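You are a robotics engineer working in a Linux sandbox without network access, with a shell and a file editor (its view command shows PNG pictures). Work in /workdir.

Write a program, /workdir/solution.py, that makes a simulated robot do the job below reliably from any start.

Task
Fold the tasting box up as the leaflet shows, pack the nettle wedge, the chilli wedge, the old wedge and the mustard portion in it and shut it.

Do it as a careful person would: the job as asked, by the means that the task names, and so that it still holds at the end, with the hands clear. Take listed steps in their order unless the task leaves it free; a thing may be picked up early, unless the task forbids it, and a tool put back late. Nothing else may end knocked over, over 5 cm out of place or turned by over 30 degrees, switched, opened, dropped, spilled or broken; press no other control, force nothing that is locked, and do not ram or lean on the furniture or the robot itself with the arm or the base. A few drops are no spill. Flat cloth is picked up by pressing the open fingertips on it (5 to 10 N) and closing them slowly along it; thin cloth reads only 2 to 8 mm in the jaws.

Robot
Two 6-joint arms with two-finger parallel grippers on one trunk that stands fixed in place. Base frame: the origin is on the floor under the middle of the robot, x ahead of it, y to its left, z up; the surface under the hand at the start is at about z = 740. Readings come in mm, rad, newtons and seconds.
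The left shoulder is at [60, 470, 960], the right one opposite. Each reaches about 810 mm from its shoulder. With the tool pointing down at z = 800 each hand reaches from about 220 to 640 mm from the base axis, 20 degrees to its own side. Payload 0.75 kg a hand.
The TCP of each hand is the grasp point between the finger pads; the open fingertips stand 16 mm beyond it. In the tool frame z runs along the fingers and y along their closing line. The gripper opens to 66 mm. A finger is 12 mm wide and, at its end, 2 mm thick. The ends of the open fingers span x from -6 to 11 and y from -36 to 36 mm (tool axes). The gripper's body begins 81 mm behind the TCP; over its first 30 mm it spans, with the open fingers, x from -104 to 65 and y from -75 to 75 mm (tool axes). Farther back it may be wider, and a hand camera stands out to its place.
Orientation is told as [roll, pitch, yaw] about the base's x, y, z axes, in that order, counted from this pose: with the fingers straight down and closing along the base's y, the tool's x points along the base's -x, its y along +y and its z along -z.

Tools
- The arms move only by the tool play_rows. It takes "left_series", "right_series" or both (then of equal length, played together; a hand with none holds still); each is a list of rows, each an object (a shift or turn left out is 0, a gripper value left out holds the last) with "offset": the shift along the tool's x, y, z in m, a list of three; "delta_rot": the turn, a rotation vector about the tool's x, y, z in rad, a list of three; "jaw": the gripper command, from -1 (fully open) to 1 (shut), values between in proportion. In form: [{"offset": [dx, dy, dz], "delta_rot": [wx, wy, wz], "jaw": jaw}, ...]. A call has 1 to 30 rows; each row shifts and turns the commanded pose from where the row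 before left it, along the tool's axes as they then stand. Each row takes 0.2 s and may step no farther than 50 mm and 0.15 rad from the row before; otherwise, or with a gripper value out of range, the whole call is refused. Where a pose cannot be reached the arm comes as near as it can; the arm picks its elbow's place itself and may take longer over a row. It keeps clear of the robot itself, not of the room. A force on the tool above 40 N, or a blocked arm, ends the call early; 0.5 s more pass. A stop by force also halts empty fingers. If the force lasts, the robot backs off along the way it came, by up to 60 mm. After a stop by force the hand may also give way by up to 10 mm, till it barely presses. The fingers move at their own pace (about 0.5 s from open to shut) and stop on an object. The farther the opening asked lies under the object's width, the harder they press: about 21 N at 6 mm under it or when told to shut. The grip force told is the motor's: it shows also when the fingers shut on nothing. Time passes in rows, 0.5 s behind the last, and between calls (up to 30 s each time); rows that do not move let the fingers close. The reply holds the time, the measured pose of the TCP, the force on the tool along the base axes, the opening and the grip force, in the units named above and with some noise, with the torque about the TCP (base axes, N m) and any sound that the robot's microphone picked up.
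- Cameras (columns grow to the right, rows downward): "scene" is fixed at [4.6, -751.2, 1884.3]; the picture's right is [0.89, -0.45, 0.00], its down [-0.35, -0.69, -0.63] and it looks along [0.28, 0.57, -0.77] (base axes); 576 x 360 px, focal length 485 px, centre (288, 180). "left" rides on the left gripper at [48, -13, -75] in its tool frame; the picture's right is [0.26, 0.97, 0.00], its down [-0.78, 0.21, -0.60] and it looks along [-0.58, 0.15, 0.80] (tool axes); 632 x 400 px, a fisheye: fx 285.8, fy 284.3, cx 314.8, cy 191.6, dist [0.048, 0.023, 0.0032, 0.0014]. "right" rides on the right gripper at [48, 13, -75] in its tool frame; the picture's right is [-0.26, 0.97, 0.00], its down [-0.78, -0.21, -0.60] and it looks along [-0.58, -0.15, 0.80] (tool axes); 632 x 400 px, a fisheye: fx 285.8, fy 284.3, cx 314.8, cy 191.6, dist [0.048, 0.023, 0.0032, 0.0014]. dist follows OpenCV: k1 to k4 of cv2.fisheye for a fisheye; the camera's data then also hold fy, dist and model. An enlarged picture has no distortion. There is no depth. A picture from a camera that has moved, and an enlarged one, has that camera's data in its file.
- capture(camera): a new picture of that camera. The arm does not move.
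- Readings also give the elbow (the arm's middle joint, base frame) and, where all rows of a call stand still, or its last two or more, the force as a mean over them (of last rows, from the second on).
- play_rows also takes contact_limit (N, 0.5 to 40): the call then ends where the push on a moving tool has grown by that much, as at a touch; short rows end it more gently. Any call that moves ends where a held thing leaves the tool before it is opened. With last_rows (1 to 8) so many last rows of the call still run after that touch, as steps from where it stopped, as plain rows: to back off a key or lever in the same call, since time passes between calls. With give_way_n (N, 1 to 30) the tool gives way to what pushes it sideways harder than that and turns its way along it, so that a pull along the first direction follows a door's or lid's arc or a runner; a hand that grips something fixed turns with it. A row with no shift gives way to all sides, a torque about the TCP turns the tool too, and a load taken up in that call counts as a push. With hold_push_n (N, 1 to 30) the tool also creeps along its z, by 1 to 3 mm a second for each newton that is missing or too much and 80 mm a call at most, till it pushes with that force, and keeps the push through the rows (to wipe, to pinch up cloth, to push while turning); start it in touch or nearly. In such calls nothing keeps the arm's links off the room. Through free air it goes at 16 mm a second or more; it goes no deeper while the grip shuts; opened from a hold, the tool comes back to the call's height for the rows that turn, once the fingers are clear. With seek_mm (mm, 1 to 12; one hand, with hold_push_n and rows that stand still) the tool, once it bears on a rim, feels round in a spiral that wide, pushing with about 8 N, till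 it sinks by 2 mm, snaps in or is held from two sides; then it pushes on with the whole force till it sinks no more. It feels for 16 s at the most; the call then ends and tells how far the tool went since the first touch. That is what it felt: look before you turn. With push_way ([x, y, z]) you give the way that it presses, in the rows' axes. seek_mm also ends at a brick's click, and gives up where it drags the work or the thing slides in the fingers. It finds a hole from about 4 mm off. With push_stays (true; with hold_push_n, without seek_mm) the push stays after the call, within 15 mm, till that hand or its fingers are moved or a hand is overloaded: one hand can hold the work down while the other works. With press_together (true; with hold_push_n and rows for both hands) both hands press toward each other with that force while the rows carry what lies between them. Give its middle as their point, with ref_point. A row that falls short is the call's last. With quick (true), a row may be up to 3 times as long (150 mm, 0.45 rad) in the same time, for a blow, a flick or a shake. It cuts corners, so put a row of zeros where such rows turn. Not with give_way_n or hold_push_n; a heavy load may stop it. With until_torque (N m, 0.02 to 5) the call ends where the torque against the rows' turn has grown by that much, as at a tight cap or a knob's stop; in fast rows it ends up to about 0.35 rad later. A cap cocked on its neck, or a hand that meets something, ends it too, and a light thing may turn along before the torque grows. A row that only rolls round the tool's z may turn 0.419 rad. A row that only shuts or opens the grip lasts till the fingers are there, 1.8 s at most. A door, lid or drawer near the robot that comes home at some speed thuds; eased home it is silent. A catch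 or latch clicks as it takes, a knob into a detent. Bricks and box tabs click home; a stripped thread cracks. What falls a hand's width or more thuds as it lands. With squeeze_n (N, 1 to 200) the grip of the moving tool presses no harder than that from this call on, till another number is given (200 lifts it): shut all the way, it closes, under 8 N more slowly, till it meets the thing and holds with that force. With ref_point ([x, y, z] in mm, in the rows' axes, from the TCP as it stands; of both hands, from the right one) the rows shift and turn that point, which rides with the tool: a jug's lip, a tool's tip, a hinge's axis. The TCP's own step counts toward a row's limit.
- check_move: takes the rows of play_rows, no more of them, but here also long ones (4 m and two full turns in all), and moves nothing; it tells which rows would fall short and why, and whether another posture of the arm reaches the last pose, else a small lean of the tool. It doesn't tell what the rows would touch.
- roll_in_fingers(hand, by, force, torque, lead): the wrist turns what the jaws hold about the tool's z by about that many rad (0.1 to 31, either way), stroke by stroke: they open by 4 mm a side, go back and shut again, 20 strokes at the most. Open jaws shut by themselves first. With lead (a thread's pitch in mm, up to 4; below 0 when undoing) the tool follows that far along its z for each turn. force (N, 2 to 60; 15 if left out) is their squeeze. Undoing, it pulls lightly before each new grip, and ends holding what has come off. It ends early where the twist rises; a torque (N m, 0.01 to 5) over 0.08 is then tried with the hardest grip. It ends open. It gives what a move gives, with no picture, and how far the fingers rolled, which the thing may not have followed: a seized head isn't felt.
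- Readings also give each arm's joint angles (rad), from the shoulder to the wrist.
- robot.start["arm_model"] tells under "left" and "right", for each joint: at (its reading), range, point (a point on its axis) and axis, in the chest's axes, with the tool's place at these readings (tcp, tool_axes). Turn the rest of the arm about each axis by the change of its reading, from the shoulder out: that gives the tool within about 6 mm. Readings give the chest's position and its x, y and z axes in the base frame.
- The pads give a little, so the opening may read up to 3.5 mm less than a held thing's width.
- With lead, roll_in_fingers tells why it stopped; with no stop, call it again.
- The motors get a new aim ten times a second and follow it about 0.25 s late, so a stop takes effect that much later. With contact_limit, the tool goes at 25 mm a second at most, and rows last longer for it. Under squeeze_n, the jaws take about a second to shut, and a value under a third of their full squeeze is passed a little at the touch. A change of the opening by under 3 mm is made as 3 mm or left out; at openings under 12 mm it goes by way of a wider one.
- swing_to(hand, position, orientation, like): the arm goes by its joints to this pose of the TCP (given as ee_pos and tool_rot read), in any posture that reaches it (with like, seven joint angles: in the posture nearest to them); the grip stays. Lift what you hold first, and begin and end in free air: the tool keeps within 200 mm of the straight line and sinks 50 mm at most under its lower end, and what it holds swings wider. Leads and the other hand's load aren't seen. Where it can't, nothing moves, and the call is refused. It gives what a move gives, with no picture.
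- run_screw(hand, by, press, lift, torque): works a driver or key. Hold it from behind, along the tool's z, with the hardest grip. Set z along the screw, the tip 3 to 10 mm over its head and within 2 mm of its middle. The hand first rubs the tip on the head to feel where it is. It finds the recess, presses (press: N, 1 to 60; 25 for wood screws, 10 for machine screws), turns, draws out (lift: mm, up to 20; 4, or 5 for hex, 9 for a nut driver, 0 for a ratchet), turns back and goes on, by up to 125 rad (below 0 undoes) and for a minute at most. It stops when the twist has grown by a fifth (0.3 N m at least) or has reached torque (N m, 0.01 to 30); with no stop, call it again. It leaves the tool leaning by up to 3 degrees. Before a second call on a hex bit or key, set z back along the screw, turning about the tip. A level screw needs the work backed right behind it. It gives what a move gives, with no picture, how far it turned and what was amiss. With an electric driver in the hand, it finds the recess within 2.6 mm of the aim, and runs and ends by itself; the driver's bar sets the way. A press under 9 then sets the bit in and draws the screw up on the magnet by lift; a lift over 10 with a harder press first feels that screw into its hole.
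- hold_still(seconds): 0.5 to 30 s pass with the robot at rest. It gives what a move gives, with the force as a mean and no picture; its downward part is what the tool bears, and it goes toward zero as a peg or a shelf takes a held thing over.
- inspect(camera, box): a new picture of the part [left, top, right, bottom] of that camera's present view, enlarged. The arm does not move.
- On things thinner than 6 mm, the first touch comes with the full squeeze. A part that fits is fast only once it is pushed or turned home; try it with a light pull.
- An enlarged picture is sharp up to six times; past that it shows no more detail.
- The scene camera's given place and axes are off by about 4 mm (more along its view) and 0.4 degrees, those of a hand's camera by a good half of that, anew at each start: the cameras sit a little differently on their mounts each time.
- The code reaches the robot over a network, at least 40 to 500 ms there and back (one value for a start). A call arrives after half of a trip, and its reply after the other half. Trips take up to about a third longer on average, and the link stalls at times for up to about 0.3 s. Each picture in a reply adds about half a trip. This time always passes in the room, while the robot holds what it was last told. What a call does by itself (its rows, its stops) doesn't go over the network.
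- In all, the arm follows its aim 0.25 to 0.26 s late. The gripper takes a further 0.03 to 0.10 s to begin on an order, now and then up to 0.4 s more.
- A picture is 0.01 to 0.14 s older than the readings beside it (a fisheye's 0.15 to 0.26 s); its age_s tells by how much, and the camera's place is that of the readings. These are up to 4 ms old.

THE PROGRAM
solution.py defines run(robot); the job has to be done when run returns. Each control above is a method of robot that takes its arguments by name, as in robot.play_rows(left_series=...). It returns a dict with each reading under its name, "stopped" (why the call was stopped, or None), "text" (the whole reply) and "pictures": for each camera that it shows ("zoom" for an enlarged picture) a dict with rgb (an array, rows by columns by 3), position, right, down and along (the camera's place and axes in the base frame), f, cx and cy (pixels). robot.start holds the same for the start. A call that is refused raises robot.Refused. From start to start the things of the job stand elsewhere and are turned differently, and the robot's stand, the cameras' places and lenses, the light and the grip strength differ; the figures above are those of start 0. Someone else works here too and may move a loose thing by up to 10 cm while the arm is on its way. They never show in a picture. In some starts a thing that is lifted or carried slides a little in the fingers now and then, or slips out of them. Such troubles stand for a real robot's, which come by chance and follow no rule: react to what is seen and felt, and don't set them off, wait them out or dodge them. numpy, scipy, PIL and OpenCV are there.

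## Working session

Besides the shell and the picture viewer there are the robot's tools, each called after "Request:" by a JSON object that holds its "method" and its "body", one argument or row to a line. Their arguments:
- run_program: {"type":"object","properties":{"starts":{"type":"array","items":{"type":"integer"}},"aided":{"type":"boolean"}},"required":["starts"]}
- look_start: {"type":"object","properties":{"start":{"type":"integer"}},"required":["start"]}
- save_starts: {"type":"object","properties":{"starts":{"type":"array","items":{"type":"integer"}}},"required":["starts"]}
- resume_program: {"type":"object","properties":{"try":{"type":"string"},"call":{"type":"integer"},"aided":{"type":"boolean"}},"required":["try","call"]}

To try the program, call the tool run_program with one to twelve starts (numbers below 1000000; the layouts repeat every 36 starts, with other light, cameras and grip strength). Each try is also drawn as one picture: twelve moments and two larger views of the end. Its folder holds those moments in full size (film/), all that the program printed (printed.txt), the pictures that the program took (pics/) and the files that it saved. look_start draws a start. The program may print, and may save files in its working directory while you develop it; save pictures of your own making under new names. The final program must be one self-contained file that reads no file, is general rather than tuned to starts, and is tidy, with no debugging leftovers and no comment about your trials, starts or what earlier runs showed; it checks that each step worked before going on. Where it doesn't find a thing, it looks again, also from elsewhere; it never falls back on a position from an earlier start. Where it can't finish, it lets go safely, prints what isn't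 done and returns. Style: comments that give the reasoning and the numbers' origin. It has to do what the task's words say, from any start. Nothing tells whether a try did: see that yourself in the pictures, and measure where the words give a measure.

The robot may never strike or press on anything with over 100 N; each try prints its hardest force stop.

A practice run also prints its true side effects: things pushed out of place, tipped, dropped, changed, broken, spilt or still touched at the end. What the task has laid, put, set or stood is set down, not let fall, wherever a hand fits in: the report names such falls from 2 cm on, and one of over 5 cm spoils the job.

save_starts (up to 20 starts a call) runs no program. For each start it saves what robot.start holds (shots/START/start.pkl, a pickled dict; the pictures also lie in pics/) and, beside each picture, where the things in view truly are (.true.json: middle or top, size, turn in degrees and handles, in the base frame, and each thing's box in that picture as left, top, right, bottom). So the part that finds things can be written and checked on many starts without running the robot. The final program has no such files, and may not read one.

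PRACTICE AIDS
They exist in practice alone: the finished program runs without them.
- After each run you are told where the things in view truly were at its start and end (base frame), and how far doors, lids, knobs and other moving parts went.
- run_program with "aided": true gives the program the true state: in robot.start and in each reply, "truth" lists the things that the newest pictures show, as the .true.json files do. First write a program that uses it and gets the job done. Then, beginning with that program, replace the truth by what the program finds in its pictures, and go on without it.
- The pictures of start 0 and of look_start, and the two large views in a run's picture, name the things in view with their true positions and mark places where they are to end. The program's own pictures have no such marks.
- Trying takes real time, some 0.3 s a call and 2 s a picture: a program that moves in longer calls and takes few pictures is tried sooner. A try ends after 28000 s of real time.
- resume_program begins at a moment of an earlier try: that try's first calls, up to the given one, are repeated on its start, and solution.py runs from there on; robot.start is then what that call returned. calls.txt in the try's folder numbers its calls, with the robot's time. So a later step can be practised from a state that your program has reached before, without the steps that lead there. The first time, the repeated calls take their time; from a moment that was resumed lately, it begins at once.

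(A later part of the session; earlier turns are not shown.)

```bash
cd /workdir; cat dev/src/60_fold.py
```

```text
# ---------------------------------------------------------------------------------------------
# Folding
# ---------------------------------------------------------------------------------------------

def astride(F, lean, tilt, toward, mount):
    """The tool's axes with the jaws closing across the crease F.

    The hand leans in over the crease by `lean`, and along it by `tilt` toward the direction
    `toward`; its bulky camera mount sticks out that way if `mount` is 1, and the other way if -1.
    """
    s = np.sign(F[:3, 1] @ toward)
    x = vec(0, -s * mount, 0)
    return (F[:3, :3] @ about_y(-rad(lean)) @ turn(vec(-s * rad(tilt), 0, 0))
            @ np.stack([x, np.cross(-UP, x), -UP], 1))


def fingertip(R, jaw=0, toward=UP):
    """The lowest corner, in the tool frame, of the pad of the finger that lies `toward`."""
    return vec(3 - 7 * np.clip(R[2, 0] * 20, -1, 1), np.sign(R[:, 1] @ toward) * jaw / 2, 16)


def finger_at(F, point, R, jaw=0, which=1):
    """The pose that puts the outer (1) or inner (-1) finger at a point of the crease frame F."""
    return tip_at(apply(F, point), R, fingertip(R, jaw, which * F[:3, 0]))


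class Folder:
    """Folds the box with both hands, and keeps track of its shape."""

    def __init__(self, rig, shape):
        self.rig, self.shape = rig, shape
        self.fixed = []             # creases that are locked, and hidden inside the front wall
        self.middle = 0.0           # the place along v that the work is at
        self.holder = None

    def angle(self, name):
        return self.shape.angles.get(name, 0.0)

    def crease(self, name, at):
        """The frame of a crease whose parent panel lies flat, at a place along it."""
        C = PANELS[name].crease.copy()
        C[int(abs(C[1, 1]) > 0.5), 3] = at
        return self.shape.frame @ C

    def own_side(self, hand):
        return V * self.rig.arms[hand].side

    def finger(self, hand, F, which=1):
        """Where a finger is, in the frame F."""
        arm = self.rig.arms[hand]
        T = inverse(F) @ arm.tool()
        return apply(T, fingertip(T[:3, :3], arm.width, U * which))

    # Looking

    def watch_pose(self, hand):
        """High over the work, the camera looking across it between the open fingers."""
        side = self.rig.arms[hand].side
        point = apply(self.shape.frame, (-20, self.middle + 135 * side, 230))
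        return tip_at(point, hand_axes((0, 15 * side), -90 * side))

    def withdraw(self):
        self.rig.play({hand: self.rig.joint_track(hand, [self.watch_pose(hand)], 66) for hand in HANDS})

    def see(self, guesses=({},), **ranges):
        """Measure the box anew. `ranges` are those of the creases that may have moved far; where
        several of one chain may have, their search starts from the best of some `guesses`."""
        moved = list({child: None for name in ranges for child in with_children(name)})
        for _ in range(3):
            self.withdraw()
            views = self.rig.look(*HANDS)
            shapes = [Shape(self.shape.place, {**self.shape.angles, **guess}) for guess in guesses]
            if len(shapes) > 1:
                shapes.sort(key=lambda shape: -sum(evidence(view, shape, moved) for view in views))
            shape = fit_shape(views, shapes[0], ranges, self.fixed)
            dev_seen(self, views, shape, ranges)
            if shape.support > 120:
                self.shape = shape
                return
            self.rig.rest()
            self.shape = self.rig.find(self.shape, 30)
        raise Trouble("the box cannot be made out")

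    # Holding and pushing

    def hold(self, hand, at, jaw=40, tilt=30, press=24):
        """Press a flat panel onto the table. The pads only grip up to a tilt of about 35 degrees."""
        F = self.shape.frame @ crease((*at, 0), U)
        R = astride(F, 0, tilt, self.own_side(hand), 1)
        self.rig.travel(hand, finger_at(F, UP * 100, R), jaw=jaw)
        self.rig.go(hand, finger_at(F, UP * 14, R), step=20)
        self.rig.settle(hand)
        self.rig.go(hand, finger_at(F, UP * 4.3, R), *[(finger_at(F, UP * CARD, R), jaw, -press * UP)] * 2, step=5)
        self.holder = (hand, press)

    def pinch_front(self):
        """Hold the tray by its locked front wall."""
        T = self.shape.frame @ tip_at((0, 93, 36), TOOL_DOWN)
        self.rig.travel("left", raised(T, 90), jaw=40)
        self.rig.go("left", T, step=20)
        self.rig.go("left", *[(T, 0, NONE)] * 4, (T, 0, -6 * UP))
        self.holder = ("left", 6)

    def release(self):
        if self.holder:
            arm = self.rig.arms[self.holder[0]]
            T, self.holder = arm.tool(arm.aim), None
            self.rig.go(arm.name, *[(T, max(arm.jaw or 0, 40), NONE)] * 3, raised(T, 100))

    def work(self, *goals, step=5, **options):
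        """Move the free hand, while the holder pushes back against it so that the box stays put."""
        holder, press = self.holder
        track = self.rig.track(OTHER[holder], goals, step)
        aim = self.rig.arms[holder].aim
        return self.rig.play({OTHER[holder]: track,
                              holder: [(aim, None, -press * UP - 0.7 * push * (1, 1, 0)) for _, _, push in track]},
                             **options)

    def start_fold(self, name, at, top=30):
        """Give a panel that lies flat its first bend.

        One finger presses on the card just inside the crease, the other is squeezed against the
        panel's cut edge, and the hand leans over, so that friction takes the edge up with it.
        """
        hand = OTHER[self.holder[0]]
        rig, arm, F, length = self.rig, self.rig.arms[hand], self.crease(name, at), PANELS[name].length
        out, wide = F[:3, 0], length + 10.5
        # The jaws are never told to shut, so that they do not snap if the edge slips off the pad.
        tight = length - 12
        toward = self.own_side(hand) if abs(out[0]) > 0.5 else U

        def outer(x, z, lean=-4):
            return finger_at(F, (x, 0, z), astride(F, lean, 0, toward, 1), wide, 1)

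        above = outer(length - 15, 80, 0)
        rig.travel(hand, above, jaw=wide)
        rig.go(hand, outer(length + 5, 25), outer(length + 5, 6), step=20)
        rig.settle(hand, 0.8)
        # The edge is only 2.8 mm high, so the outer finger feels for it along the table.
        feel = -4 * UP - 5 * out
        self.work((outer(length + 5, 1), wide, NONE), (outer(length + 4, 0), wide, -4 * UP),
                  *[(outer(length, 0), wide, feel)] * 3)
        edge = self.finger(hand, F)[0]
        dev_note(self, hand, F, 'edge')

        def inner(lean):
            return finger_at(F, (edge - wide, 0, CARD), astride(F, lean, 0, toward, 1), wide, -1)

        self.work((outer(edge, 0, -3), wide, feel), *[(inner(-2), wide, feel - 4 * UP)] * 2)
        self.work(*[(inner(-2), tight, feel - 4 * UP)] * 6, squeeze_n=5)
        push = -24 * UP - 3 * out
        self.work((inner(-0.5), tight, -12 * UP - 4 * out), (inner(0), tight, push))
        # The edge creeps along the pad all the while, so the rest is done in one go.
        leans = [lean for lean in range(3, top + 1, 3) if arm.solve(inner(lean + 1), arm.aim) is not None]
        self.work(*[(inner(lean), tight, push) for lean in [0, 0] + leans], step=8, squeeze_n=13)
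        dev_note(self, hand, F, f'top {leans[-1]}')
        self.work((inner(leans[-1] * 0.7), tight, push), (inner(leans[-1] * 0.4), tight, -12 * UP), step=8)
        dev_note(self, hand, F, f'back')
        T, wide = arm.tool(), min(arm.width + 8, 66)
        self.work(*[(T, wide, -12 * UP)] * 3, (T, wide, NONE), (pose(UP * 30) @ T, wide, NONE),
                  step=15, squeeze_n=200)
        rig.go(hand, above)

    def push_over(self, name, at, top, dwell=10):
        """Push a side or wing over to `top` degrees with the pad of the outer finger, and hold it
        there: the crease creeps for about ten seconds."""
        hand = OTHER[self.holder[0]]
        rig, F, length, start = self.rig, self.crease(name, at), PANELS[name].length, self.angle(name)
        # The hand has to lean away from the holder: along the crease if it can, else back from it.
        along = abs(F[:3, 1] @ V) > 0.5
        R, jaw = (astride(F, -6, 42, self.own_side(hand), -1), 66) if along else (astride(F, -38, 0, U, 1), 0)
        radius = length - 11

        def pad(x, z):
            return finger_at(F, (x, 0, z), R, jaw)

        def arc(angle, r=radius, force=0):
            c, s = np.cos(rad(angle)), np.sin(rad(angle))
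            return pad(r * c + CARD / 2 * s, CARD / 2 * (1 - c) + r * s), jaw, force * (F[:3, :3] @ vec(-s, 0, c))

        behind = max(length * np.cos(rad(start)) + 8, 12)
        low = pad(behind, np.interp(start, (10, 20, 70), (2, 4, 30)))
        rig.travel(hand, backed(low, 120), jaw=jaw)
        rig.go(hand, low, step=20)
        rig.settle(hand)
        # While the panel is low the finger rises with its edge, which would otherwise jam on the pad.
        way = [(8, radius - 2, 0), (20, radius - 6, 0), (40, radius - 6, 0), (60, radius - 4, 0),
               (80, radius, 1), (100, radius, 2), (120, radius, 3)]
        rig.go(hand, *[arc(*step) for step in way if start - 15 < step[0] < top - 5], arc(top, force=4), step=5)
        dev_note(self, hand, F, 'top')
        force, since = 4.0, None
        for _ in range(40):
            x, _, z = self.finger(hand, F)
            angle = deg(np.arctan2(z - CARD / 2, x)) + 2
            if since is None and angle > top - 1.5:
                since, force = rig.time, force * 0.75
            if since is not None and rig.time - since > dwell:
                break
            force = np.clip(force + np.clip(0.4 * (top - angle), -3, 2), 0, 20)
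            rig.go(hand, arc(top, force=force))
        dev_note(self, hand, F, f'held {angle:.0f} f{force:.0f}')
        rig.go(hand, *[arc(angle) for angle in (120, 100, 80, 65) if angle < top], backed(pad(25, 40), 90), step=10)

    def fold_ear(self, name, top, dwell):
        """Swing an ear of a standing side nearly back against it; it springs back to about square.

        The pad pushes low down: higher up it would tip the side in and jam the ear on the floor.
        """
        hand = OTHER[self.holder[0]]
        rig, frame, start = self.rig, self.shape.frame, self.angle(name) - 8
        s, t = np.sign(PANELS[name].crease[:2, 3])
        jaw, radius = 50, 47

        def arc(angle, clear=0, up=0):
            c, n = np.cos(rad(angle)), np.sin(rad(angle))
            normal = vec(s * c, t * n, 0)
            lean = np.interp(angle, (0, 90, 160), (7, 0, -17))
            R = turn(rad([0, lean * s, 0])) @ hand_axes((0, 36 * t), -90 * t)
            # The pad meets the ear with a corner: it is 14 mm wide and 2 mm thick.
            off = 7 * abs(R[:, 0] @ normal) + 2 * max(-c, 0) + CARD / 2 + clear
            point = vec(s * (92.5 - radius * n), t * (93.2 + radius * c), 13 + angle / 20 + up)
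            return frame @ tip_at(point + off * normal, R, TIP + (0, np.sign(R[0, 1] * s) * jaw / 2, 0))

        rig.travel(hand, arc(start, 17, 65), jaw=jaw)
        rig.go(hand, arc(start, 15), step=20)
        rig.go(hand, *[arc(angle) for angle in np.linspace(start, top, 14)], step=8)
        dev_note(self, hand, frame, 'round')
        rig.note(rig.robot.hold_still(seconds=dwell))
        dev_note(self, hand, frame, 'held')
        rig.go(hand, *[arc(angle) for angle in (140, 120, 100, 80, 65)], arc(65, 0, 70), step=20)

    def nudge(self, name):
        """Stand a side upright again; friction in its crease leaves it some 8 degrees of play."""
        hand = OTHER[self.holder[0]]
        rig, s, t = self.rig, np.sign(PANELS[name].crease[0, 3]), self.rig.arms[hand].side
        R = hand_axes((5 * s, 30 * t), -90 * t)

        def at(clear, z):
            return self.shape.frame @ tip_at((s * (93 + clear), 45 * t, z), R, TIP + (0, np.sign(R[0, 1] * s) * 33, 0))

        rig.travel(hand, at(22, 90), jaw=66)
        rig.go(hand, at(22, 38), step=20)
        rig.go(hand, at(-3, 38), at(-3, 38), step=6)
        dev_note(self, hand, self.shape.frame, 'nudge')
        rig.go(hand, at(15, 38), at(15, 90), step=20)

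    def lift_edge(self, name, length, top=42, push=10):
        """Raise a long panel by the friction of a pad on its edge; its long lever makes that light."""
        hand = OTHER[self.holder[0]]
        rig, F = self.rig, self.crease(name, 0)

        def at(angle, clear=0, force=0, down=0, up=0):
            c, s = np.cos(rad(angle)), np.sin(rad(angle))
            R = turn(F[:3, 1] * rad(np.interp(angle, (0, 22, 42), (8, -16, -22)))) @ self.shape.frame[:3, :3] @ TOOL_DOWN
            point = ((length + clear) * c + CARD / 2 * s, 0, CARD / 2 * (1 - c) + (length + clear) * s + up)
            return finger_at(F, point, R, 34), 34, -force * (F[:3, 0] * c + UP * s) - down * UP

        rig.travel(hand, at(0, 12, up=100)[0], jaw=34)
        rig.go(hand, at(0, 10, up=10), step=20)
        rig.settle(hand, 0.8)
        self.work(at(0, 9, up=1), at(0, 7, 0, 3), at(0, 0, 2, 3), *[at(0, 0, push, 3)] * 2)
        dev_note(self, hand, F, 'edge')
        self.work(*[at(angle, 0, push) for angle in np.linspace(0, top, 9)[1:]], step=10)
        dev_note(self, hand, F, 'top')
        self.work(at(top - 10, 0, push / 2), at(top - 20, 12), at(top - 20, 14, up=60), step=12)

    def roll_front(self):
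        """Stand the front wall up, roll the inner wall over the ears and press its tabs home.

        The inner finger leads the inner wall all the way; the outer one ends behind the front wall.
        True if the two walls have come together.
        """
        rig, frame, hand = self.rig, self.shape.frame, "left"
        F, clicks = self.crease("front", 0), self.rig.clicks

        def at(v, z, lean, wide, down=0):
            R = hand_axes((0, lean))
            return frame @ tip_at((0, v, z), R, TIP - (0, wide / 2, 0)), wide, -down * UP

        def behind(front, top, inner, along, *rest):
            move = folded({"front": front, "top": top, "inner": inner})["inner"]
            return at(*apply(move, (0, 156.4 + along, -1))[1:], *rest)

        if self.angle("front") < 25:
            rig.travel(hand, at(240, 90, 40, 0)[0], jaw=0)
            rig.go(hand, at(222, 8, 40, 0), step=20)
            rig.go(hand, at(200, 5, 40, 0), *[behind(front, 8, 7, along, 38, wide) for front, along, wide in (
                (10, 45, 0), (25, 43, 12), (40, 43, 30), (55, 43, 45), (72, 43, 60), (90, 43, 62))], step=6)
            dev_note(self, hand, F, 'up')
            way = [behind(91, 20, 12, 45, 38, 62), behind(91, 40, 12, 45, 36, 65), behind(91, 60, 12, 45, 30, 65),
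                   behind(91, 80, 12, 45, 18, 62)]
        else:
            # Card that has sprung back is curled already, so it is the outer finger that stands it up.
            rig.travel(hand, at(175, 140, 38, 65)[0], jaw=65)
            rig.go(hand, at(175, 76, 38, 65), step=20)
            way = [(*at(v, z, lean, wide)[:2], -5 * frame[:3, 1])
                   for v, z, lean, wide in ((49, 76, 38, 65), (49, 52, 22, 58))]
        # The wall top folds first, to its limit of 98 degrees, and only then the inner wall.
        rig.go(hand, *way, behind(91, 96, 14, 45, 10, 56), step=5)
        dev_note(self, hand, F, 'over')
        # The tabs meet the floor at 55 degrees, and jam there under any push from above. So the
        # inner finger slides off the wall's end before that, and goes down beside it. The jaws are
        # kept weak meanwhile: squeezed end on, the walls would unfold at their top.
        for inner, along, lean, wide, down in ((25, 45, 4, 51, 3), (35, 46, 0, 45, 3), (42, 49, 0, 42, 3)):
            rig.go(hand, behind(91, 98, inner, along, lean, wide, down), step=5, squeeze_n=7)
            dev_note(self, hand, F, f'in {inner}')
        # Pinching the two walls together swings the tabs along the floor to their slots. The tips
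        # have to stay 7 to 12 mm high for that: lower down, the wall's end sticks to the pad
        # instead of sliding under the tip; higher up, they lack the leverage.
        down = 0.0
        for wide in (42, 38, 34, 30, 26, 22, 18, 14, 10):
            for _ in range(7):
                rig.go(hand, at(100 - wide, 9.5, 0, wide, down), step=6, squeeze_n=7 if wide > 28 else 200)
                dev_note(self, hand, F, f'w{wide} d{down:.1f}')
                high = self.finger(hand, F)[2] - 9.5
                if abs(high) < 2.3:
                    break
                down += np.clip(0.5 * high, -2, 2.5)
            down = np.clip(down, -1, 1)
        height = self.finger(hand, F)[2]
        # That takes up to 21 N, more than a weak grip has; an outward pull adds half its force.
        for pull in (0, 6, 12, 17):
            T = at(99 - rig.arms[hand].width, height, 0, rig.arms[hand].width)[0]
            self.work(*[(T, 0, pull * (frame[:3, 1] + 0.3 * UP))] * 3)
            dev_note(self, hand, F, f'pull {pull}')
            if rig.arms[hand].width < 11:
                break
        self.work(*[(at(88, height, 0, 10)[0], 0, NONE)] * 3)
        dev_note(self, hand, F, 'pinch')
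        T, together = rig.arms[hand].tool(), rig.arms[hand].width < 12
        for force in (10, 15, 20, 25, 30):
            if rig.clicks > clicks + 1 or not together:
                break
            rig.go(hand, (T, 0, -force * UP))
        dev_note(self, hand, F, f'home {force}')
        T, wide = rig.arms[hand].tool(), 25 if together else 66
        rig.go(hand, (T, 0, NONE), *[(T, wide, NONE)] * 3, raised(T, 90))
        return together

    def press_top(self):
        """Press on the top of the front wall, which drives the tabs fully into their slots."""
        rig, R = self.rig, self.shape.frame[:3, :3] @ hand_axes(roll=-90)
        T = tip_at(apply(self.shape.frame, (0, 91, 56)), R)
        rig.travel("left", raised(T, 50), jaw=20)
        rig.go("left", raised(T, 10), step=15)
        rig.settle("left")
        for force in (0, 8, 16, 24):
            rig.go("left", *[(T, 20, -force * UP)] * 2, step=5)
            dev_note(self, "left", self.crease("front", 0), f'top {force}')
        rig.go("left", T, raised(T, 60))

    def tuck_ear(self, s):
        """Push a back ear just past square. One that stands out by 10 degrees jams the back wall."""
        R = self.shape.frame[:3, :3] @ hand_axes((0, -25))
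        outside, inside = (tip_at(apply(self.shape.frame, (45 * s, v, 30)), R) for v in (-118, -89))
        self.rig.travel("right", raised(outside, 70), jaw=0)
        self.rig.go("right", outside, step=20)
        self.rig.go("right", inside, inside, step=8)
        dev_note(self, "right", self.shape.frame, 'tuck')
        self.rig.go("right", outside, raised(outside, 70), step=20)

    def on_lid(self, back, lid):
        return self.shape.frame @ folded({"back": back, "lid": lid})["lid"]

    def raise_lid(self):
        """Carry the lid upright by its flap, and hold it there for the back wall's crease to creep."""
        rig, flap, start = self.rig, self.angle("flap"), self.angle("back")
        point = apply(folded({"flap": flap})["flap"], (0, -332.7 - 18, CARD / 2))

        def at(back, pull=0):
            # The hand lags behind the lid's turn by as much as the flap's crease takes without a set.
            move = self.on_lid(back, min(0.5 * back, 6))
            R = hand_axes((0, flap - 90 - 0.35 * back)) @ about_y(rad(-14))
            return move @ tip_at(point, R), None, -pull * move[:3, 1]

        T = at(start)[0]
        top = max(back for back in range(50, 89, 2) if rig.arms["right"].solve(at(back + 2)[0]) is not None)
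        rig.travel("right", backed(T, 70), jaw=40)
        rig.go("right", T, step=15)
        rig.go("right", *[(T, 0, NONE)] * 5, squeeze_n=12)
        # A light pull keeps the lid in line with the back wall, whose crease is the stiffer one.
        for back in np.linspace(start, top, 7)[1:]:
            rig.go("right", at(back, 2), step=15)
            dev_note(self, "right", self.crease("back", 0), 'lifted')
        rig.note(rig.robot.hold_still(seconds=8))
        rig.go("right", *[at(back) for back in np.linspace(top, top / 2, 5)[1:]], step=15)
        dev_note(self, "right", self.crease("back", 0), 'back')
        T = rig.arms["right"].tool()
        rig.go("right", *[(T, 40, NONE)] * 3, backed(T, 60), squeeze_n=200)
        dev_note(self, "right", self.crease("back", 0), 'let go')

    def behind_lid(self, back, lid, along=58, jaw=66, clear=0, force=0):
        """The right hand's upper fingertip on the lid's outer face, so far from its crease.

        The hand leans back so far that, at 58 mm, the other open finger just touches the back wall.
        """
        move, axes = self.on_lid(back, lid), self.shape.frame[:3, :3]
        lean = deg(np.arccos(np.clip((1 - 58 * np.cos(rad(back + lid))) / 66, 0.53, 1)))
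        T = tip_at(apply(move, (0, -149.5 - along, -clear - 1.5 * (jaw == 0))),
                   axes @ hand_axes((0, -lean)), TIP + V * jaw / 2)
        return T, jaw, force * move[:3, 2] + axes[:, 1] * (force > 2)

    def push_lid(self):
        """Push the lid over until its wings are inside, against the left hand as a stop.

        The back wall has to stand before the lid tips, or the wings would land behind the ears.
        """
        rig, at, back = self.rig, self.behind_lid, self.angle("back")
        stop = self.shape.frame @ tip_at((0, 99, 46), hand_axes((0, 50)))
        rig.travel("left", backed(stop, 80), jaw=0)
        rig.go("left", backed(stop, 12), stop, step=12)
        if self.angle("lid") < 25:
            first, jaw = at(back, 0, 150, 0, clear=25)[0], 0
            way = [at(*step, 0, force=1) for step in (
                (back + 5, 3, 150), (max(50, back + 8), 6, 140), (65, 10, 115), (78, 12, 90), (90, 15, 58))]
            way += [at(90, 15, 58, wide, force=2) for wide in range(11, 67, 11)] + [at(90, 25, force=2)]
        else:
            # A lid that has been down before tips too readily, so the lower finger pushes the wall.
            first, jaw = pose((0, -85, -12)) @ at(90, 35)[0], 66
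            way = [pose((0, -35, -10)) @ at(90, 35)[0]]
        rig.travel("right", pose((0, -60, 120)) @ first, pose((0, -60, 0)) @ first, jaw=jaw)
        rig.go("right", first, step=20)
        rig.go("right", *way, *[at(90, angle, force=2) for angle in (35, 45, 55, 64)], step=8)
        dev_lid(self, 'lid 64')
        rig.go("left", backed(stop, 80), step=20)

    def feel_lid(self):
        """The lid's angle, by the right hand's upper finger. The lower one, on the back wall,
        tells how far the box has slid."""
        F = self.shape.frame @ crease((0, -96.5, 0), V)
        (v, _, z), slid = self.finger("right", F, 1), max(self.finger("right", F, -1)[0] + 2, 0)
        self.shape = Shape(self.shape.on_table((0, slid, 0)), self.shape.angles)
        return deg(np.arctan2(v - slid - CARD / 2, z - 53 - CARD / 2)) + 1.5

    def tuck_flap(self):
        """Bend the flap in with the left hand, then bring the lid down with the right one. True if
        the lid has got so far that the flap is in the box; the right hand then still holds it.

        The flap's edge passes the front wall's top with the lid at 75 degrees. It only clears it
        from 97 degrees on; at 110 it has 10 mm to spare.
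        """
        rig, start, lid = self.rig, self.angle("flap"), self.feel_lid()

        def on_flap(lid, flap, clear=1.5, force=0):
            move = self.shape.frame @ folded({"back": 90, "lid": lid, "flap": flap})["flap"]
            R = self.shape.frame[:3, :3] @ hand_axes((0, 50))
            return tip_at(apply(move, (0, -332.7 - 26, -clear)), R), 0, force * move[:3, 2]

        above = on_flap(lid, start, clear=25)[0]
        rig.go("left", pose(self.shape.frame[:3, 1] * 65) @ above, above, step=20)
        rig.settle("left")
        # Short of square, a push on the flap would rather shut the lid. So the lid waits meanwhile,
        # held up by the pad's friction.
        for flap in np.linspace(start, 110, 7):
            rig.go("left", on_flap(lid, flap, force=np.interp(flap, (start, 95), (0, 2.5))), step=6)
            dev_lid(self, f'bend {flap:.0f}')
        # The flap moves 3 mm for each degree of the lid, so the left finger goes by the angle felt.
        force, expected = 3.0, lid
        for _ in range(18):
            lid = self.feel_lid()
            dev_lid(self, f'felt {lid:.0f} f{force:.0f}')
            if lid > 78.5:
                break
            force, expected = np.clip(force + 0.8 * (expected - lid), 3, 15), lid + 3
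            rig.go_both([on_flap(min(lid + 3.5, 81), 112, force=3.5)],
                        [self.behind_lid(90, lid + 4.5, force=force)], step=5)
        else:
            # The lid goes up again first, so that the flap does not spring out under its push.
            rig.go("right", self.behind_lid(90, 45), backed(self.behind_lid(90, 45)[0], 70), step=8)
        T = rig.arms["left"].tool()
        rig.go("left", backed(T, 15), backed(T, 80), step=10)
        dev_lid(self, 'left off')
        return lid > 78.5

    def press_lid(self, most):
        """Press the lid level with the walls, with `most` N at the most, and hold it while its creases
        creep. It is the flap, springing against the front wall, that then keeps it shut."""
        rig, arm = self.rig, self.rig.arms["right"]
        if arm.tip()[2] > TABLE + 120:
            rig.travel("right", backed(self.behind_lid(90, 70)[0], 70), jaw=66)
            rig.go("right", self.behind_lid(90, 70), step=15)
        # The back wall leans back by 2 degrees afterwards, so the lid goes that far past level. The
        # flap then meets the floor; it bears 19 N before it buckles, and gets a third of this force.
        for force in range(6, most + 1, 2):
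            rig.go("right", self.behind_lid(90, 91, force=force), step=5)
            dev_lid(self, f'down {force}')
            lid = self.feel_lid()
            if lid > 91.5:
                break
        # A flap that has landed on the front wall stops the lid at 87 degrees, and must not take a set.
        if lid > 89:
            rig.note(rig.robot.hold_still(seconds=10))
        dev_lid(self, f'held {lid:.1f}')
        T = arm.tool()
        rig.go("right", T, backed(T, 8), backed(T, 70), step=10)
        dev_lid(self, 'off')

    def slide(self, goal):
        """Slide the box over the table. The right hand presses on the lid while that is flat; the
        left one presses on the front wall while that is flat, and pinches it once it is locked."""
        rig, place, pinch = self.rig, self.shape.place, bool(self.fixed)
        hands = [hand for hand, can in zip(HANDS, (pinch or self.angle("front") < 25, self.angle("back") < 10)) if can]
        press = {"left": 0 if pinch else 8, "right": 5 if pinch else 8}
        grip = {"left": 0 if pinch else 40, "right": 40}
        spots = {}

        def at(hand, place, up=0):
            return tip_at(apply(flat(*place), spots[hand] + UP * up), about_z(place[2]) @ TOOL_DOWN)

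        # Where the blank lies far out, the hands press on its nearer parts, clear of the leaflet.
        for hand in hands[:]:
            for u in (20, -20, -60, -115):
                spots[hand] = (u, -250, CARD) if hand == "right" else (0, 93, 40) if pinch else (u, 130, CARD)
                ends = [at(hand, end, up) for end in (place, goal) for up in (-10, 80)]
                if all(T[0, 3] < 490 and rig.arms[hand].solve(T) is not None for T in ends):
                    break
            else:
                hands.remove(hand)
        if not hands:
            raise Trouble("neither hand reaches the box")

        def both(goals, step):
            rig.play({hand: rig.track(hand, goals(hand), step) for hand in hands})

        rig.play({hand: rig.joint_track(hand, [at(hand, place, 80)], 40) for hand in hands})
        both(lambda hand: [at(hand, place, 12)], 20)
        both(lambda hand: [at(hand, place, 1)] + [(at(hand, place), grip[hand], -press[hand] * UP)] * 3, 5)
        shifts = {hand: (at(hand, goal) - at(hand, place))[:3, 3] for hand in hands}
        count = int(max(map(np.linalg.norm, shifts.values())) / 8) + 1
        # Card slides on this table with a friction of 0.47, half of that under the pads.
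        both(lambda hand: [(at(hand, on_the_way), grip[hand], press[hand] * (0.47 * unit(shifts[hand]) - UP))
                           for on_the_way in np.linspace(place, goal, count + 1)[1:]]
             + [(at(hand, goal), grip[hand], -press[hand] * UP)] * 2, 20)
        both(lambda hand: [(at(hand, goal), 40, NONE)] * 3 + [at(hand, goal, 80)], 20)
        self.shape = Shape(goal, self.shape.angles)
```

```bash
cd /workdir; cat dev/src/10_base.py dev/src/20_arm.py dev/src/50_robot.py dev/src/80_run.py
```

```text
"""Fold the tasting box, pack it and shut it.

The arms and cameras are first calibrated on the outline of the flat blank. Then one hand holds
the card while the other folds it: sides, ears, front wall. The portions go in while the back wall
still lies flat, so that none has to be carried over a wall. The wings and the flap are creased
against the table, the back wall and lid are raised, and the flap is tucked in as the lid comes
down. After each move a model of hinged panels is fitted to pictures from both hands, and the
move is repeated until the model shows that it has worked.
"""
import re
from contextlib import suppress
from itertools import product

import cv2
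import numpy as np
from scipy.ndimage import map_coordinates
from scipy.spatial.transform import Rotation

TABLE = 740.0            # height of the table top (mm), from the task sheet
UP, NONE = np.array([0.0, 0.0, 1.0]), np.zeros(3)
rad, deg = np.radians, np.degrees


class Trouble(Exception):
    """A step did not work, and trying again would not help."""


class Stopped(Trouble):
    """The robot ended a move early."""


# ---------------------------------------------------------------------------------------------
# Poses are 4 x 4 matrices in mm.
# ---------------------------------------------------------------------------------------------

def vec(*a):
    return np.array(a, float)


def unit(v):
    v = np.asarray(v, float)
    return v / (np.linalg.norm(v, axis=-1, keepdims=True) + 1e-12)


def turn(w):
    """Rotation matrix of a rotation vector."""
    return cv2.Rodrigues(np.array(w, float))[0]


def turn_of(R):
    return Rotation.from_matrix(R).as_rotvec()


def pose(p=(0, 0, 0), R=None):
    T = np.eye(4)
    T[:3, 3] = p
    if R is not None:
        T[:3, :3] = R
    return T


def inverse(T):
    return pose(-T[:3, :3].T @ T[:3, 3], T[:3, :3].T)


def apply(T, X):
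    return np.asarray(X, float) @ T[:3, :3].T + T[:3, 3]


def about(point, w):
    """The turn by the rotation vector w about a point."""
    R = turn(w)
    return pose(point - R @ point, R)


def small(x, point=np.zeros(3)):
    """A correction of x[:3] mm and x[3:] degrees about a point."""
    return pose(x[:3]) @ about(point, rad(x[3:]))


def flat(x, y, yaw):
    """The frame of something that lies on the table."""
    return pose((x, y, TABLE), turn(UP * yaw))


def between(A, B, s):
    return pose(A[:3, 3] + s * (B[:3, 3] - A[:3, 3]),
                A[:3, :3] @ turn(s * turn_of(A[:3, :3].T @ B[:3, :3])))


def gap(A, B):
    """Distance (mm) and angle (rad) between two poses."""
    return (np.linalg.norm(A[:3, 3] - B[:3, 3]),
            np.linalg.norm(turn_of(A[:3, :3].T @ B[:3, :3])))


# ---------------------------------------------------------------------------------------------
# The arms
# ---------------------------------------------------------------------------------------------

HANDS = ("left", "right")
OTHER = {"left": "right", "right": "left"}
TOOL_DOWN = np.diag([-1.0, 1.0, -1.0])      # the tool's axes at roll = pitch = yaw = 0
UPPER_ARM = vec(59.5, 0, 300)               # link lengths, from robot.start["arm_model"]
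FOREARM, WRIST_TO_TCP = 300.0, 199.8
Q_MIN = vec(-3.054, -1.815, 0.035, -3.054, -1.833, -3.054)
Q_MAX = vec(3.054, 1.222, 3.107, 3.054, 2.199, 3.054)
TIP = vec(2.5, 0, 16)                       # middle of the shut fingertips, in the tool frame
# Each joint sags under the weight that it bears, and stops short of its command by its friction,
# which grows with that weight. The numbers are fitted to the joints' readings in free air; with
# them in the command, the tool's error falls from 8 mm to 1 mm.
WEIGHTS = vec(2.26 / 300, 4.66 / 300, 1.0)            # of elbow, wrist (per mm) and hand
SAG = rad([0, 0.13, 0.13, 0.45, 0.33, 0])             # per unit of their moment
FRICTION, FRICTION_BY_SAG = rad([0.26, 0.16, 0.17, 0.07, 0.05, 0.31]), 0.47
STIFFNESS = 1000 * vec(90, 265, 240, 55, 100, 30)     # N mm per rad, from pressing on a table


def about_y(a):
    c, s = np.cos(a), np.sin(a)
    return np.array([[c, 0, s], [0, 1, 0], [-s, 0, c]])


def about_z(a):
    c, s = np.cos(a), np.sin(a)
    return np.array([[c, -s, 0], [s, c, 0], [0, 0, 1]])


class Arm:
    """Kinematics and state of one arm.

    `nominal` poses are those that the robot reads and is commanded in. True poses follow from
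    them by `error`: six joint offsets, the pose of the arm's foot and that of its camera.
    """

    def __init__(self, name, start):
        self.name = name
        self.side = 1 if name == "left" else -1
        self.shoulder = vec(60, 470 * self.side, 960)
        self.signs = vec(-self.side, 1, 1, -self.side, 1, -self.side)
        self.error = np.zeros(18)
        self.read(start)
        self.mount = inverse(self.nominal(self.q)) @ camera_pose(start["pictures"][name])
        self.bias = np.zeros(6)             # what the command has to make up for besides sag
        self.jaw = 66.0
        self.restart(self.nominal(self.q), self.q)

    def restart(self, command, aim):
        self.command = command              # the pose that the robot adds the next row to
        self.aim = aim                      # where the joints are meant to be
        self.push = np.zeros(3)             # the force that the fingertips are meant to push with
        self.strain = np.zeros(6)           # how far the command lies beyond the aim for that
        self.way = np.zeros(6)              # the way each joint last went, -1 to 1

    def read(self, reply):
        name = self.name
        R = Rotation.from_euler("xyz", reply[name + "_tool_rot"]).as_matrix() @ TOOL_DOWN
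        joints = np.array(reply[name + "_joint angles"])[[0, 1, 3, 4, 5, 6]] * self.signs
        # The pose is read more finely than the joints, but fixes them badly near a singularity.
        q = self.joints_for(pose(reply[name + "_ee_pos"], R), joints)
        self.q = q if q is not None and np.abs(q - joints).max() < 0.005 else joints
        self.width = reply[name + "_gripper_width"]

    def links(self, q):
        """Elbow, wrist and the tool's axes."""
        A = about_z(q[0]) @ about_y(q[1])
        B = A @ about_y(q[2])
        elbow = self.shoulder + A @ UPPER_ARM
        return elbow, elbow + B[:, 2] * FOREARM, B @ about_z(q[3]) @ about_y(q[4]) @ about_z(q[5])

    def nominal(self, q):
        _, wrist, R = self.links(q)
        return pose(wrist + R[:, 2] * WRIST_TO_TCP, R)

    def joints_for(self, T, near):
        """Elbow-up joints for a nominal pose, the wrist as near as can be to `near`."""
        w = T[:3, 3] - WRIST_TO_TCP * T[:3, 2] - self.shoulder
        upper, crook = np.linalg.norm(UPPER_ARM), np.arctan2(UPPER_ARM[0], UPPER_ARM[2])
        c = (w @ w - upper ** 2 - FOREARM ** 2) / (2 * upper * FOREARM)
        if abs(c) > 1:
            return None
        bend = np.arccos(c)
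        q1 = np.arctan2(w[1], w[0])
        q2 = (np.arctan2(np.hypot(w[0], w[1]), w[2]) - crook
              - np.arctan2(FOREARM * np.sin(bend), upper + FOREARM * c))
        q3 = bend + crook
        M = (about_z(q1) @ about_y(q2 + q3)).T @ T[:3, :3]
        both = [vec(q1, q2, q3, np.arctan2(s * M[1, 2], s * M[0, 2]),
                    s * np.arccos(np.clip(M[2, 2], -1, 1)), np.arctan2(s * M[2, 1], -s * M[2, 0]))
                for s in (1, -1)]
        return both[0] if near is None else min(both, key=lambda q: np.abs(q - near).sum())

    def tool(self, q=None, error=None):
        """The tool's true pose."""
        e = self.error if error is None else error
        return small(e[6:12], self.shoulder) @ self.nominal((self.q if q is None else q) + rad(e[:6]))

    def camera(self, q, error=None):
        e = self.error if error is None else error
        return self.tool(q, e) @ self.mount @ small(e[12:])

    def tip(self):
        return apply(self.tool(), TIP)

    def solve(self, T, near=None):
        """The joints, as they are read, that put the tool truly at T; None if there are none."""
        offsets = rad(self.error[:6])
        q = self.joints_for(inverse(small(self.error[6:12], self.shoulder)) @ T,
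                            None if near is None else near + offsets)
        if q is None:
            return None
        q = q - offsets
        # With the elbow straighter than 0.2 rad, the allowance for friction would be out of reach.
        fits = (q > Q_MIN + 0.03).all() and (q < Q_MAX - 0.03).all() and q[2] > 0.4
        return q if fits else None

    def loads(self, q, push):
        """How far the joints give under the arm's weight, and under a push of the fingertips."""
        def energies(q):
            elbow, wrist, R = self.links(q)
            tip = wrist + R @ (TIP + UP * WRIST_TO_TCP)
            return vec(WEIGHTS @ (elbow[2], wrist[2], R[2, 2]), tip @ push)

        slopes = (np.array([energies(q + d) for d in np.eye(6) * 1e-4]) - energies(q)) / 1e-4
        return slopes[:, 0] * SAG, slopes[:, 1] / STIFFNESS

    def idle(self, q):
        """The command that keeps the joints at q, with no push."""
        return self.nominal(q + self.loads(q, NONE)[0] + self.bias)

    def row(self, q, jaw=None, push=None):
        """The row that takes the joints to q, and pushes there. It moves the book-keeping on."""
        self.push = np.zeros(3) if push is None else push
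        sag, strain = self.loads(q, self.push)
        self.way = np.clip(self.way + (q + strain - self.aim - self.strain) / rad(0.08), -1, 1)
        self.aim, self.strain = q, strain
        friction = FRICTION + FRICTION_BY_SAG * np.abs(sag + strain)
        command = self.nominal(q + sag + strain + friction * self.way + self.bias)
        # A row may be 50 mm and 0.15 rad long; the next one makes up for what is cut off.
        command = between(self.command, command, 1 / max(1, *np.divide(gap(self.command, command), (49, 0.147))))
        step = inverse(self.command) @ command
        self.command = command
        row = {"offset": (step[:3, 3] / 1000).tolist(), "delta_rot": turn_of(step[:3, :3]).tolist()}
        if jaw is not None and jaw != self.jaw:
            self.jaw = jaw
            row["jaw"] = float(np.clip(1 - jaw / 33, -1, 1))
        return row


# ---------------------------------------------------------------------------------------------
# Moving and looking
# ---------------------------------------------------------------------------------------------

def hand_axes(lean=(0, 0), roll=0.0):
    """The tool's axes, with its body leaning toward x and y by so many degrees. At a roll of 0
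    the jaws close along y and the bulky camera mount sticks out toward x; at 90, toward y."""
    return turn(rad([-lean[1], lean[0], 0])) @ about_z(rad(roll)) @ TOOL_DOWN


def tip_at(point, R, tip=TIP):
    """The tool's pose that puts a point of the fingers at a point."""
    return pose(np.asarray(point, float) - R @ tip, R)


def raised(T, height):
    return pose(UP * height) @ T


def backed(T, distance):
    """The pose T, drawn back along the fingers."""
    return T @ pose(-UP * distance)


class Rig:
    """The robot, with its errors taken out."""

    def __init__(self, robot):
        self.robot = robot
        self.arms = {hand: Arm(hand, robot.start) for hand in HANDS}
        self.scene_picture = robot.start["pictures"]["scene"]
        self.scene = camera_pose(self.scene_picture)
        views = {name: View(picture, camera_pose(picture)) for name, picture in robot.start["pictures"].items()}
        self.usual = {name: (view.cast, view.table_light) for name, view in views.items()}
        self.time, self.clicks = 0.0, 0
        self.adrift = set()         # the hands whose command is only roughly known

    def note(self, reply):
        for arm in self.arms.values():
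            arm.read(reply)
        self.time = reply["time_s"]
        self.clicks += sum(line.count("click") for line in reply["text"].splitlines() if line.startswith("heard"))
        return reply

    def swing(self, hand, q):
        """Go to the joints q through free air. Afterwards the robot's own command is known exactly."""
        arm = self.arms[hand]
        goal = arm.idle(q)
        angles = Rotation.from_matrix(goal[:3, :3] @ TOOL_DOWN).as_euler("xyz")
        like = np.insert(q * arm.signs, 2, 0.0)
        self.note(self.robot.swing_to(hand=hand, position=goal[:3, 3].tolist(),
                                      orientation=angles.tolist(), like=like.tolist()))
        arm.restart(goal, q)
        self.adrift.discard(hand)

    def anchor(self, hand):
        """A stop leaves a hand's command somewhere near its measured pose, so it is set anew.
        The robot refuses that while the hands are close together."""
        arm = self.arms[hand]
        try:
            self.swing(hand, arm.q)
        except self.robot.Refused:
            arm.restart(arm.idle(arm.q), arm.q)
            self.adrift.add(hand)

    def play(self, tracks, carrying=False, **options):
        """Play one track of (joints, jaw, push) for each hand named; a shorter one waits at its end."""
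        stops = 0
        while True:
            count = max(len(track) for track in tracks.values())
            tracks = {hand: track + track[-1:] * (count - len(track)) for hand, track in tracks.items()}
            series = {hand + "_series": [self.arms[hand].row(*step) for step in track[:30]]
                      for hand, track in tracks.items()}
            reply = self.note(self.robot.play_rows(**series, **options))
            why = reply["stopped"] or "".join(str(reply[key]) for key in reply if "out of reach" in key)
            if not why and count <= 30:
                return reply
            if not why:
                tracks = {hand: track[30:] for hand, track in tracks.items()}
                continue
            held = {hand: [(arm.aim, None, arm.push)] for hand, arm in self.arms.items()}
            for hand, arm in self.arms.items():
                arm.jaw = None
                self.anchor(hand)
            # Card that gives way between the jaws is taken for a thing that has dropped out.
            stops += 1
            if carrying or "left the tool" not in why or stops > 8:
                raise Stopped(why)
            row = int(re.search(r"row (\d+)", why).group(1)) - 1
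            rest = {**held, **{hand: track[row:] for hand, track in tracks.items()}}
            tracks = {hand: [(self.arms[hand].q, None, track[0][2] * share) for share in (0.35, 0.7)] + track
                      for hand, track in rest.items()}

    def track(self, hand, goals, step=30.0, jaw=None):
        """Joints along straight lines through the goals, `step` mm of the fingertips to a row.

        A goal is a pose, or a pose with the jaws' opening and the force to push with there.
        """
        arm = self.arms[hand]
        q, shift = arm.aim, pose(TIP)
        last, pushed, track = arm.tool(q) @ shift, arm.push, []
        for goal in goals:
            goal, opening, push = goal if isinstance(goal, tuple) else (goal, jaw, np.zeros(3))
            goal = goal @ shift
            distance, angle = gap(last, goal)
            count = int(np.ceil(max(distance / step, angle / 0.11, np.linalg.norm(push - pushed) / 4, 1)))
            for s in np.arange(1, count + 1) / count:
                before, q = q, arm.solve(between(last, goal, s) @ inverse(shift), q)
                if q is None:
                    raise Trouble(f"the {hand} hand cannot reach {np.round(goal[:3, 3])}")
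                # With the wrist nearly straight, a short step can be a long way for its joints.
                parts = int(np.abs(q - before).max() / 0.2) + 1
                track += [(before + (q - before) * (i + 1) / parts, opening, pushed + s * (push - pushed))
                          for i in range(parts)]
            last, pushed = goal, push
        return track

    def joint_track(self, hand, poses, jaw=None):
        """Joints moving evenly through the poses: for free air, where it never meets a limit."""
        arm = self.arms[hand]
        last, track = arm.aim, []
        for goal in poses:
            q = arm.solve(goal)
            if q is None:
                raise Trouble(f"the {hand} hand cannot reach {np.round(goal[:3, 3])}")
            way = [arm.nominal(last + (q - last) * s) for s in np.linspace(0, 1, 13)]
            distance, angle = 12 * np.max([gap(a, b) for a, b in zip(way, way[1:])], 0)
            count = max(1, int(np.ceil(max(distance / 35, angle / 0.11, np.abs(q - last).max() / 0.15))))
            track += [(last + (q - last) * (i + 1) / count, jaw, NONE) for i in range(count)]
            last = q
        return track

    def travel(self, hand, *poses, jaw=None):
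        return self.play({hand: self.joint_track(hand, poses, jaw)})

    def go(self, hand, *poses, step=30.0, jaw=None, **options):
        return self.play({hand: self.track(hand, poses, step, jaw)}, **options)

    def go_both(self, left, right, step=30.0):
        return self.play({"left": self.track("left", left, step), "right": self.track("right", right, step)})

    def settle(self, hand, within=1.0, tries=4):
        """In free air, close in on the pose last aimed at, and learn the sag from what is left."""
        arm = self.arms[hand]
        for _ in range(tries):
            if np.linalg.norm(arm.tip() - apply(arm.tool(arm.aim), TIP)) < within:
                break
            miss = arm.aim - arm.q
            # A joint that has to go on the way it came only needs a little more command; one that
            # has to go back has to cross its whole band of friction.
            arm.way = np.where(np.abs(miss) > rad(0.1), np.sign(miss), arm.way)
            arm.bias = np.clip(arm.bias + 0.5 * miss, -rad(1), rad(1))
            self.play({hand: [(arm.aim, None, NONE)] * 2})

    def back_off(self):
        """Open both hands a little, and draw them back along their fingers."""
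        for hand, arm in self.arms.items():
            T, wide = arm.tool(), min(arm.width + 20, 66)
            self.play({hand: [(arm.q, wide, NONE)] * 4}, squeeze_n=200)
            for way_out in (backed(T, 70), backed(T, 35), raised(T, 50)):
                if arm.solve(way_out) is not None:
                    self.travel(hand, way_out)
                    break

    def look(self, *hands):
        """Views from the hands' cameras, once the arms are at rest."""
        for hand in sorted(self.adrift):
            self.anchor(hand)
        self.note(self.robot.hold_still(seconds=0.5))
        return [View(self.robot.capture(camera=arm.name)["pictures"][arm.name], arm.camera(arm.q),
                     arm.mount, self.usual[arm.name]) for arm in map(self.arms.get, hands)]

    def overview(self, points=None):
        """A view from the scene camera, enlarged to the points if there are any."""
        if points is None:
            return View(self.robot.capture(camera="scene")["pictures"]["scene"], self.scene, usual=self.usual["scene"])
        px = View(self.scene_picture, self.scene).project(np.asarray(points))
        size = self.scene_picture["rgb"].shape[1::-1]
        low = np.clip(px.min(0) - 9, 0, np.subtract(size, 40))
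        high = np.clip(px.max(0) + 9, low + 40, size)
        reply = self.robot.inspect(camera="scene", box=[int(v) for v in (*low, *high)])
        return View(reply["pictures"]["zoom"], self.scene, usual=self.usual["scene"])

    def rest_pose(self, hand):
        """High up on the hand's own side, out of the scene camera's way."""
        return tip_at((330, 400 * self.arms[hand].side, 960), TOOL_DOWN)

    def rest(self):
        self.play({hand: self.joint_track(hand, [self.rest_pose(hand)]) for hand in HANDS})

    def make_way(self, hand):
        """Take the other hand out of the middle."""
        other = OTHER[hand]
        if abs(self.arms[other].tip()[1]) < 300:
            self.travel(other, self.rest_pose(other))

    def calibration_poses(self, hand, blank):
        """Poses over the blank that move every joint and keep much of the outline in view."""
        arm = self.arms[hand]
        middle = apply(blank, (0, 40 if hand == "left" else -190, 0))
        poses = []
        # Tips' shift out from the robot and toward the hand's side, height, tilt toward the
        # other side, tilt away from the robot, and roll of the hand (degrees).
        for out, aside, height, across, away, roll in (
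                (-70, 30, 190, 0, -15, 0), (-20, 60, 150, 35, -15, 30), (-60, 40, 110, 45, 0, 80),
                (10, 20, 130, 35, 10, 110), (-30, 20, 170, 10, 10, 60), (-90, -60, 120, 20, -20, 20),
                (-60, -40, 90, 35, -10, -35), (-20, -20, 140, 30, 10, -90), (-90, 50, 100, 5, -25, -30)):
            point = middle + (out, aside * arm.side, height)
            point[0] = np.clip(point[0], 310, 470)
            R = turn(rad([-across * arm.side, -away, 0])) @ about_z(rad(roll) * arm.side) @ TOOL_DOWN
            for _ in range(12):
                q = arm.solve(tip_at(point, R))
                if q is not None and q[2] > 0.6:
                    poses.append(tip_at(point, R))
                    break
                point += 15 * unit((arm.shoulder - point) * (1, 1, 0))
        return poses

    def close_ups(self, shape):
        """Two enlarged scene views, one of each half of the box."""
        corners = shape.corners()
        v = apply(inverse(shape.frame), corners)[:, 1]
        return [self.overview(part) for part in (corners[v > -160], corners[v < -90])]

    def find(self, shape, turns=60):
        """The box, wherever it may be, from the scene camera."""
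        score, shape = search(self.overview(), shape, turns)
        if score < 0.35:
            raise Trouble("the box is not to be seen")
        return refine(self.close_ups(shape), shape, {}, (24, 12, 6, 3, 3))

    def learn_errors(self, views, blank):
        """Fit the errors to (hand, joints, view) of the blank; gives the blank, or None if too few
        views fit. Those that were too far off to be matched get their chance in a second round."""
        given = camera_pose(self.scene_picture)
        for _ in range(2):
            shots = [(hand, q, lock_on(view, blank)) for hand, q, view in views]
            shots = [shot for shot in shots if shot[2] is not None]
            if shots:
                misfit, _, place = adjust(self.arms, shots, given, blank.place)
                shots = [shot for shot, pixels in zip(shots, misfit) if pixels < 0.8]
            if not shots:
                return None
            _, self.scene, place = adjust(self.arms, shots, given, place)
            log('cal', len(shots), np.round(np.array(misfit) * 100), [np.round(a.error, 1) for a in self.arms.values()])
            blank = Shape(place)
            for hand, q, view in views:
                view.T = self.arms[hand].camera(q) if hand else self.scene
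        return blank if all(sum(shot[0] == hand for shot in shots) >= 5 for hand in HANDS) else None

    def calibrate(self):
        """Learn the arms' and cameras' errors from views of the flat blank; gives its place."""
        for hand in HANDS:
            self.swing(hand, self.arms[hand].solve(self.rest_pose(hand)))
        for _ in range(3):
            self.scene = camera_pose(self.scene_picture)
            for arm in self.arms.values():
                arm.error = np.zeros(18)
            blank = self.find(Shape((400, 0, 0)))
            views = [(None, None, view) for view in self.close_ups(blank)]
            for hand, arm in self.arms.items():
                for T in self.calibration_poses(hand, blank.frame):
                    self.travel(hand, T)
                    view, = self.look(hand)
                    views.append((hand, arm.q, view))
                self.travel(hand, self.rest_pose(hand))
            blank = self.learn_errors(views, blank)
            # The views only belong together if nobody has moved the blank meanwhile.
            if blank and np.abs((self.find(blank).place - blank.place) * (1, 1, 300)).max() < 2:
                return blank
        raise Trouble("the arms could not be calibrated on the blank")


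def run(robot):
    rig = Rig(robot)
    job = Job(rig)
    steps = [("make room for the blank", job.prepare), ("fold the sides up", job.sides),
             ("fold the ears in", job.ears), ("lock the front wall", job.front),
             ("pack the portions", job.pack), ("fold the wings and the flap in", job.wings),
             ("shut the lid", job.shut)]
    try:
        while steps:
            steps[0][1]()
            checkpoint(job, steps[0][1].__name__)
            del steps[0]
        print("The box is folded, packed and shut.")
    except Exception as why:
        log(traceback.format_exc()[-600:])
        print(f"Not done: {', '.join(name for name, _ in steps)} ({why}).")
    for retreat in [rig.back_off] * bool(steps) + [rig.rest]:
        try:
            retreat()
        except (Trouble, robot.Refused) as why:
            print(f"The hands could not be taken right out of the way ({why}).")
```

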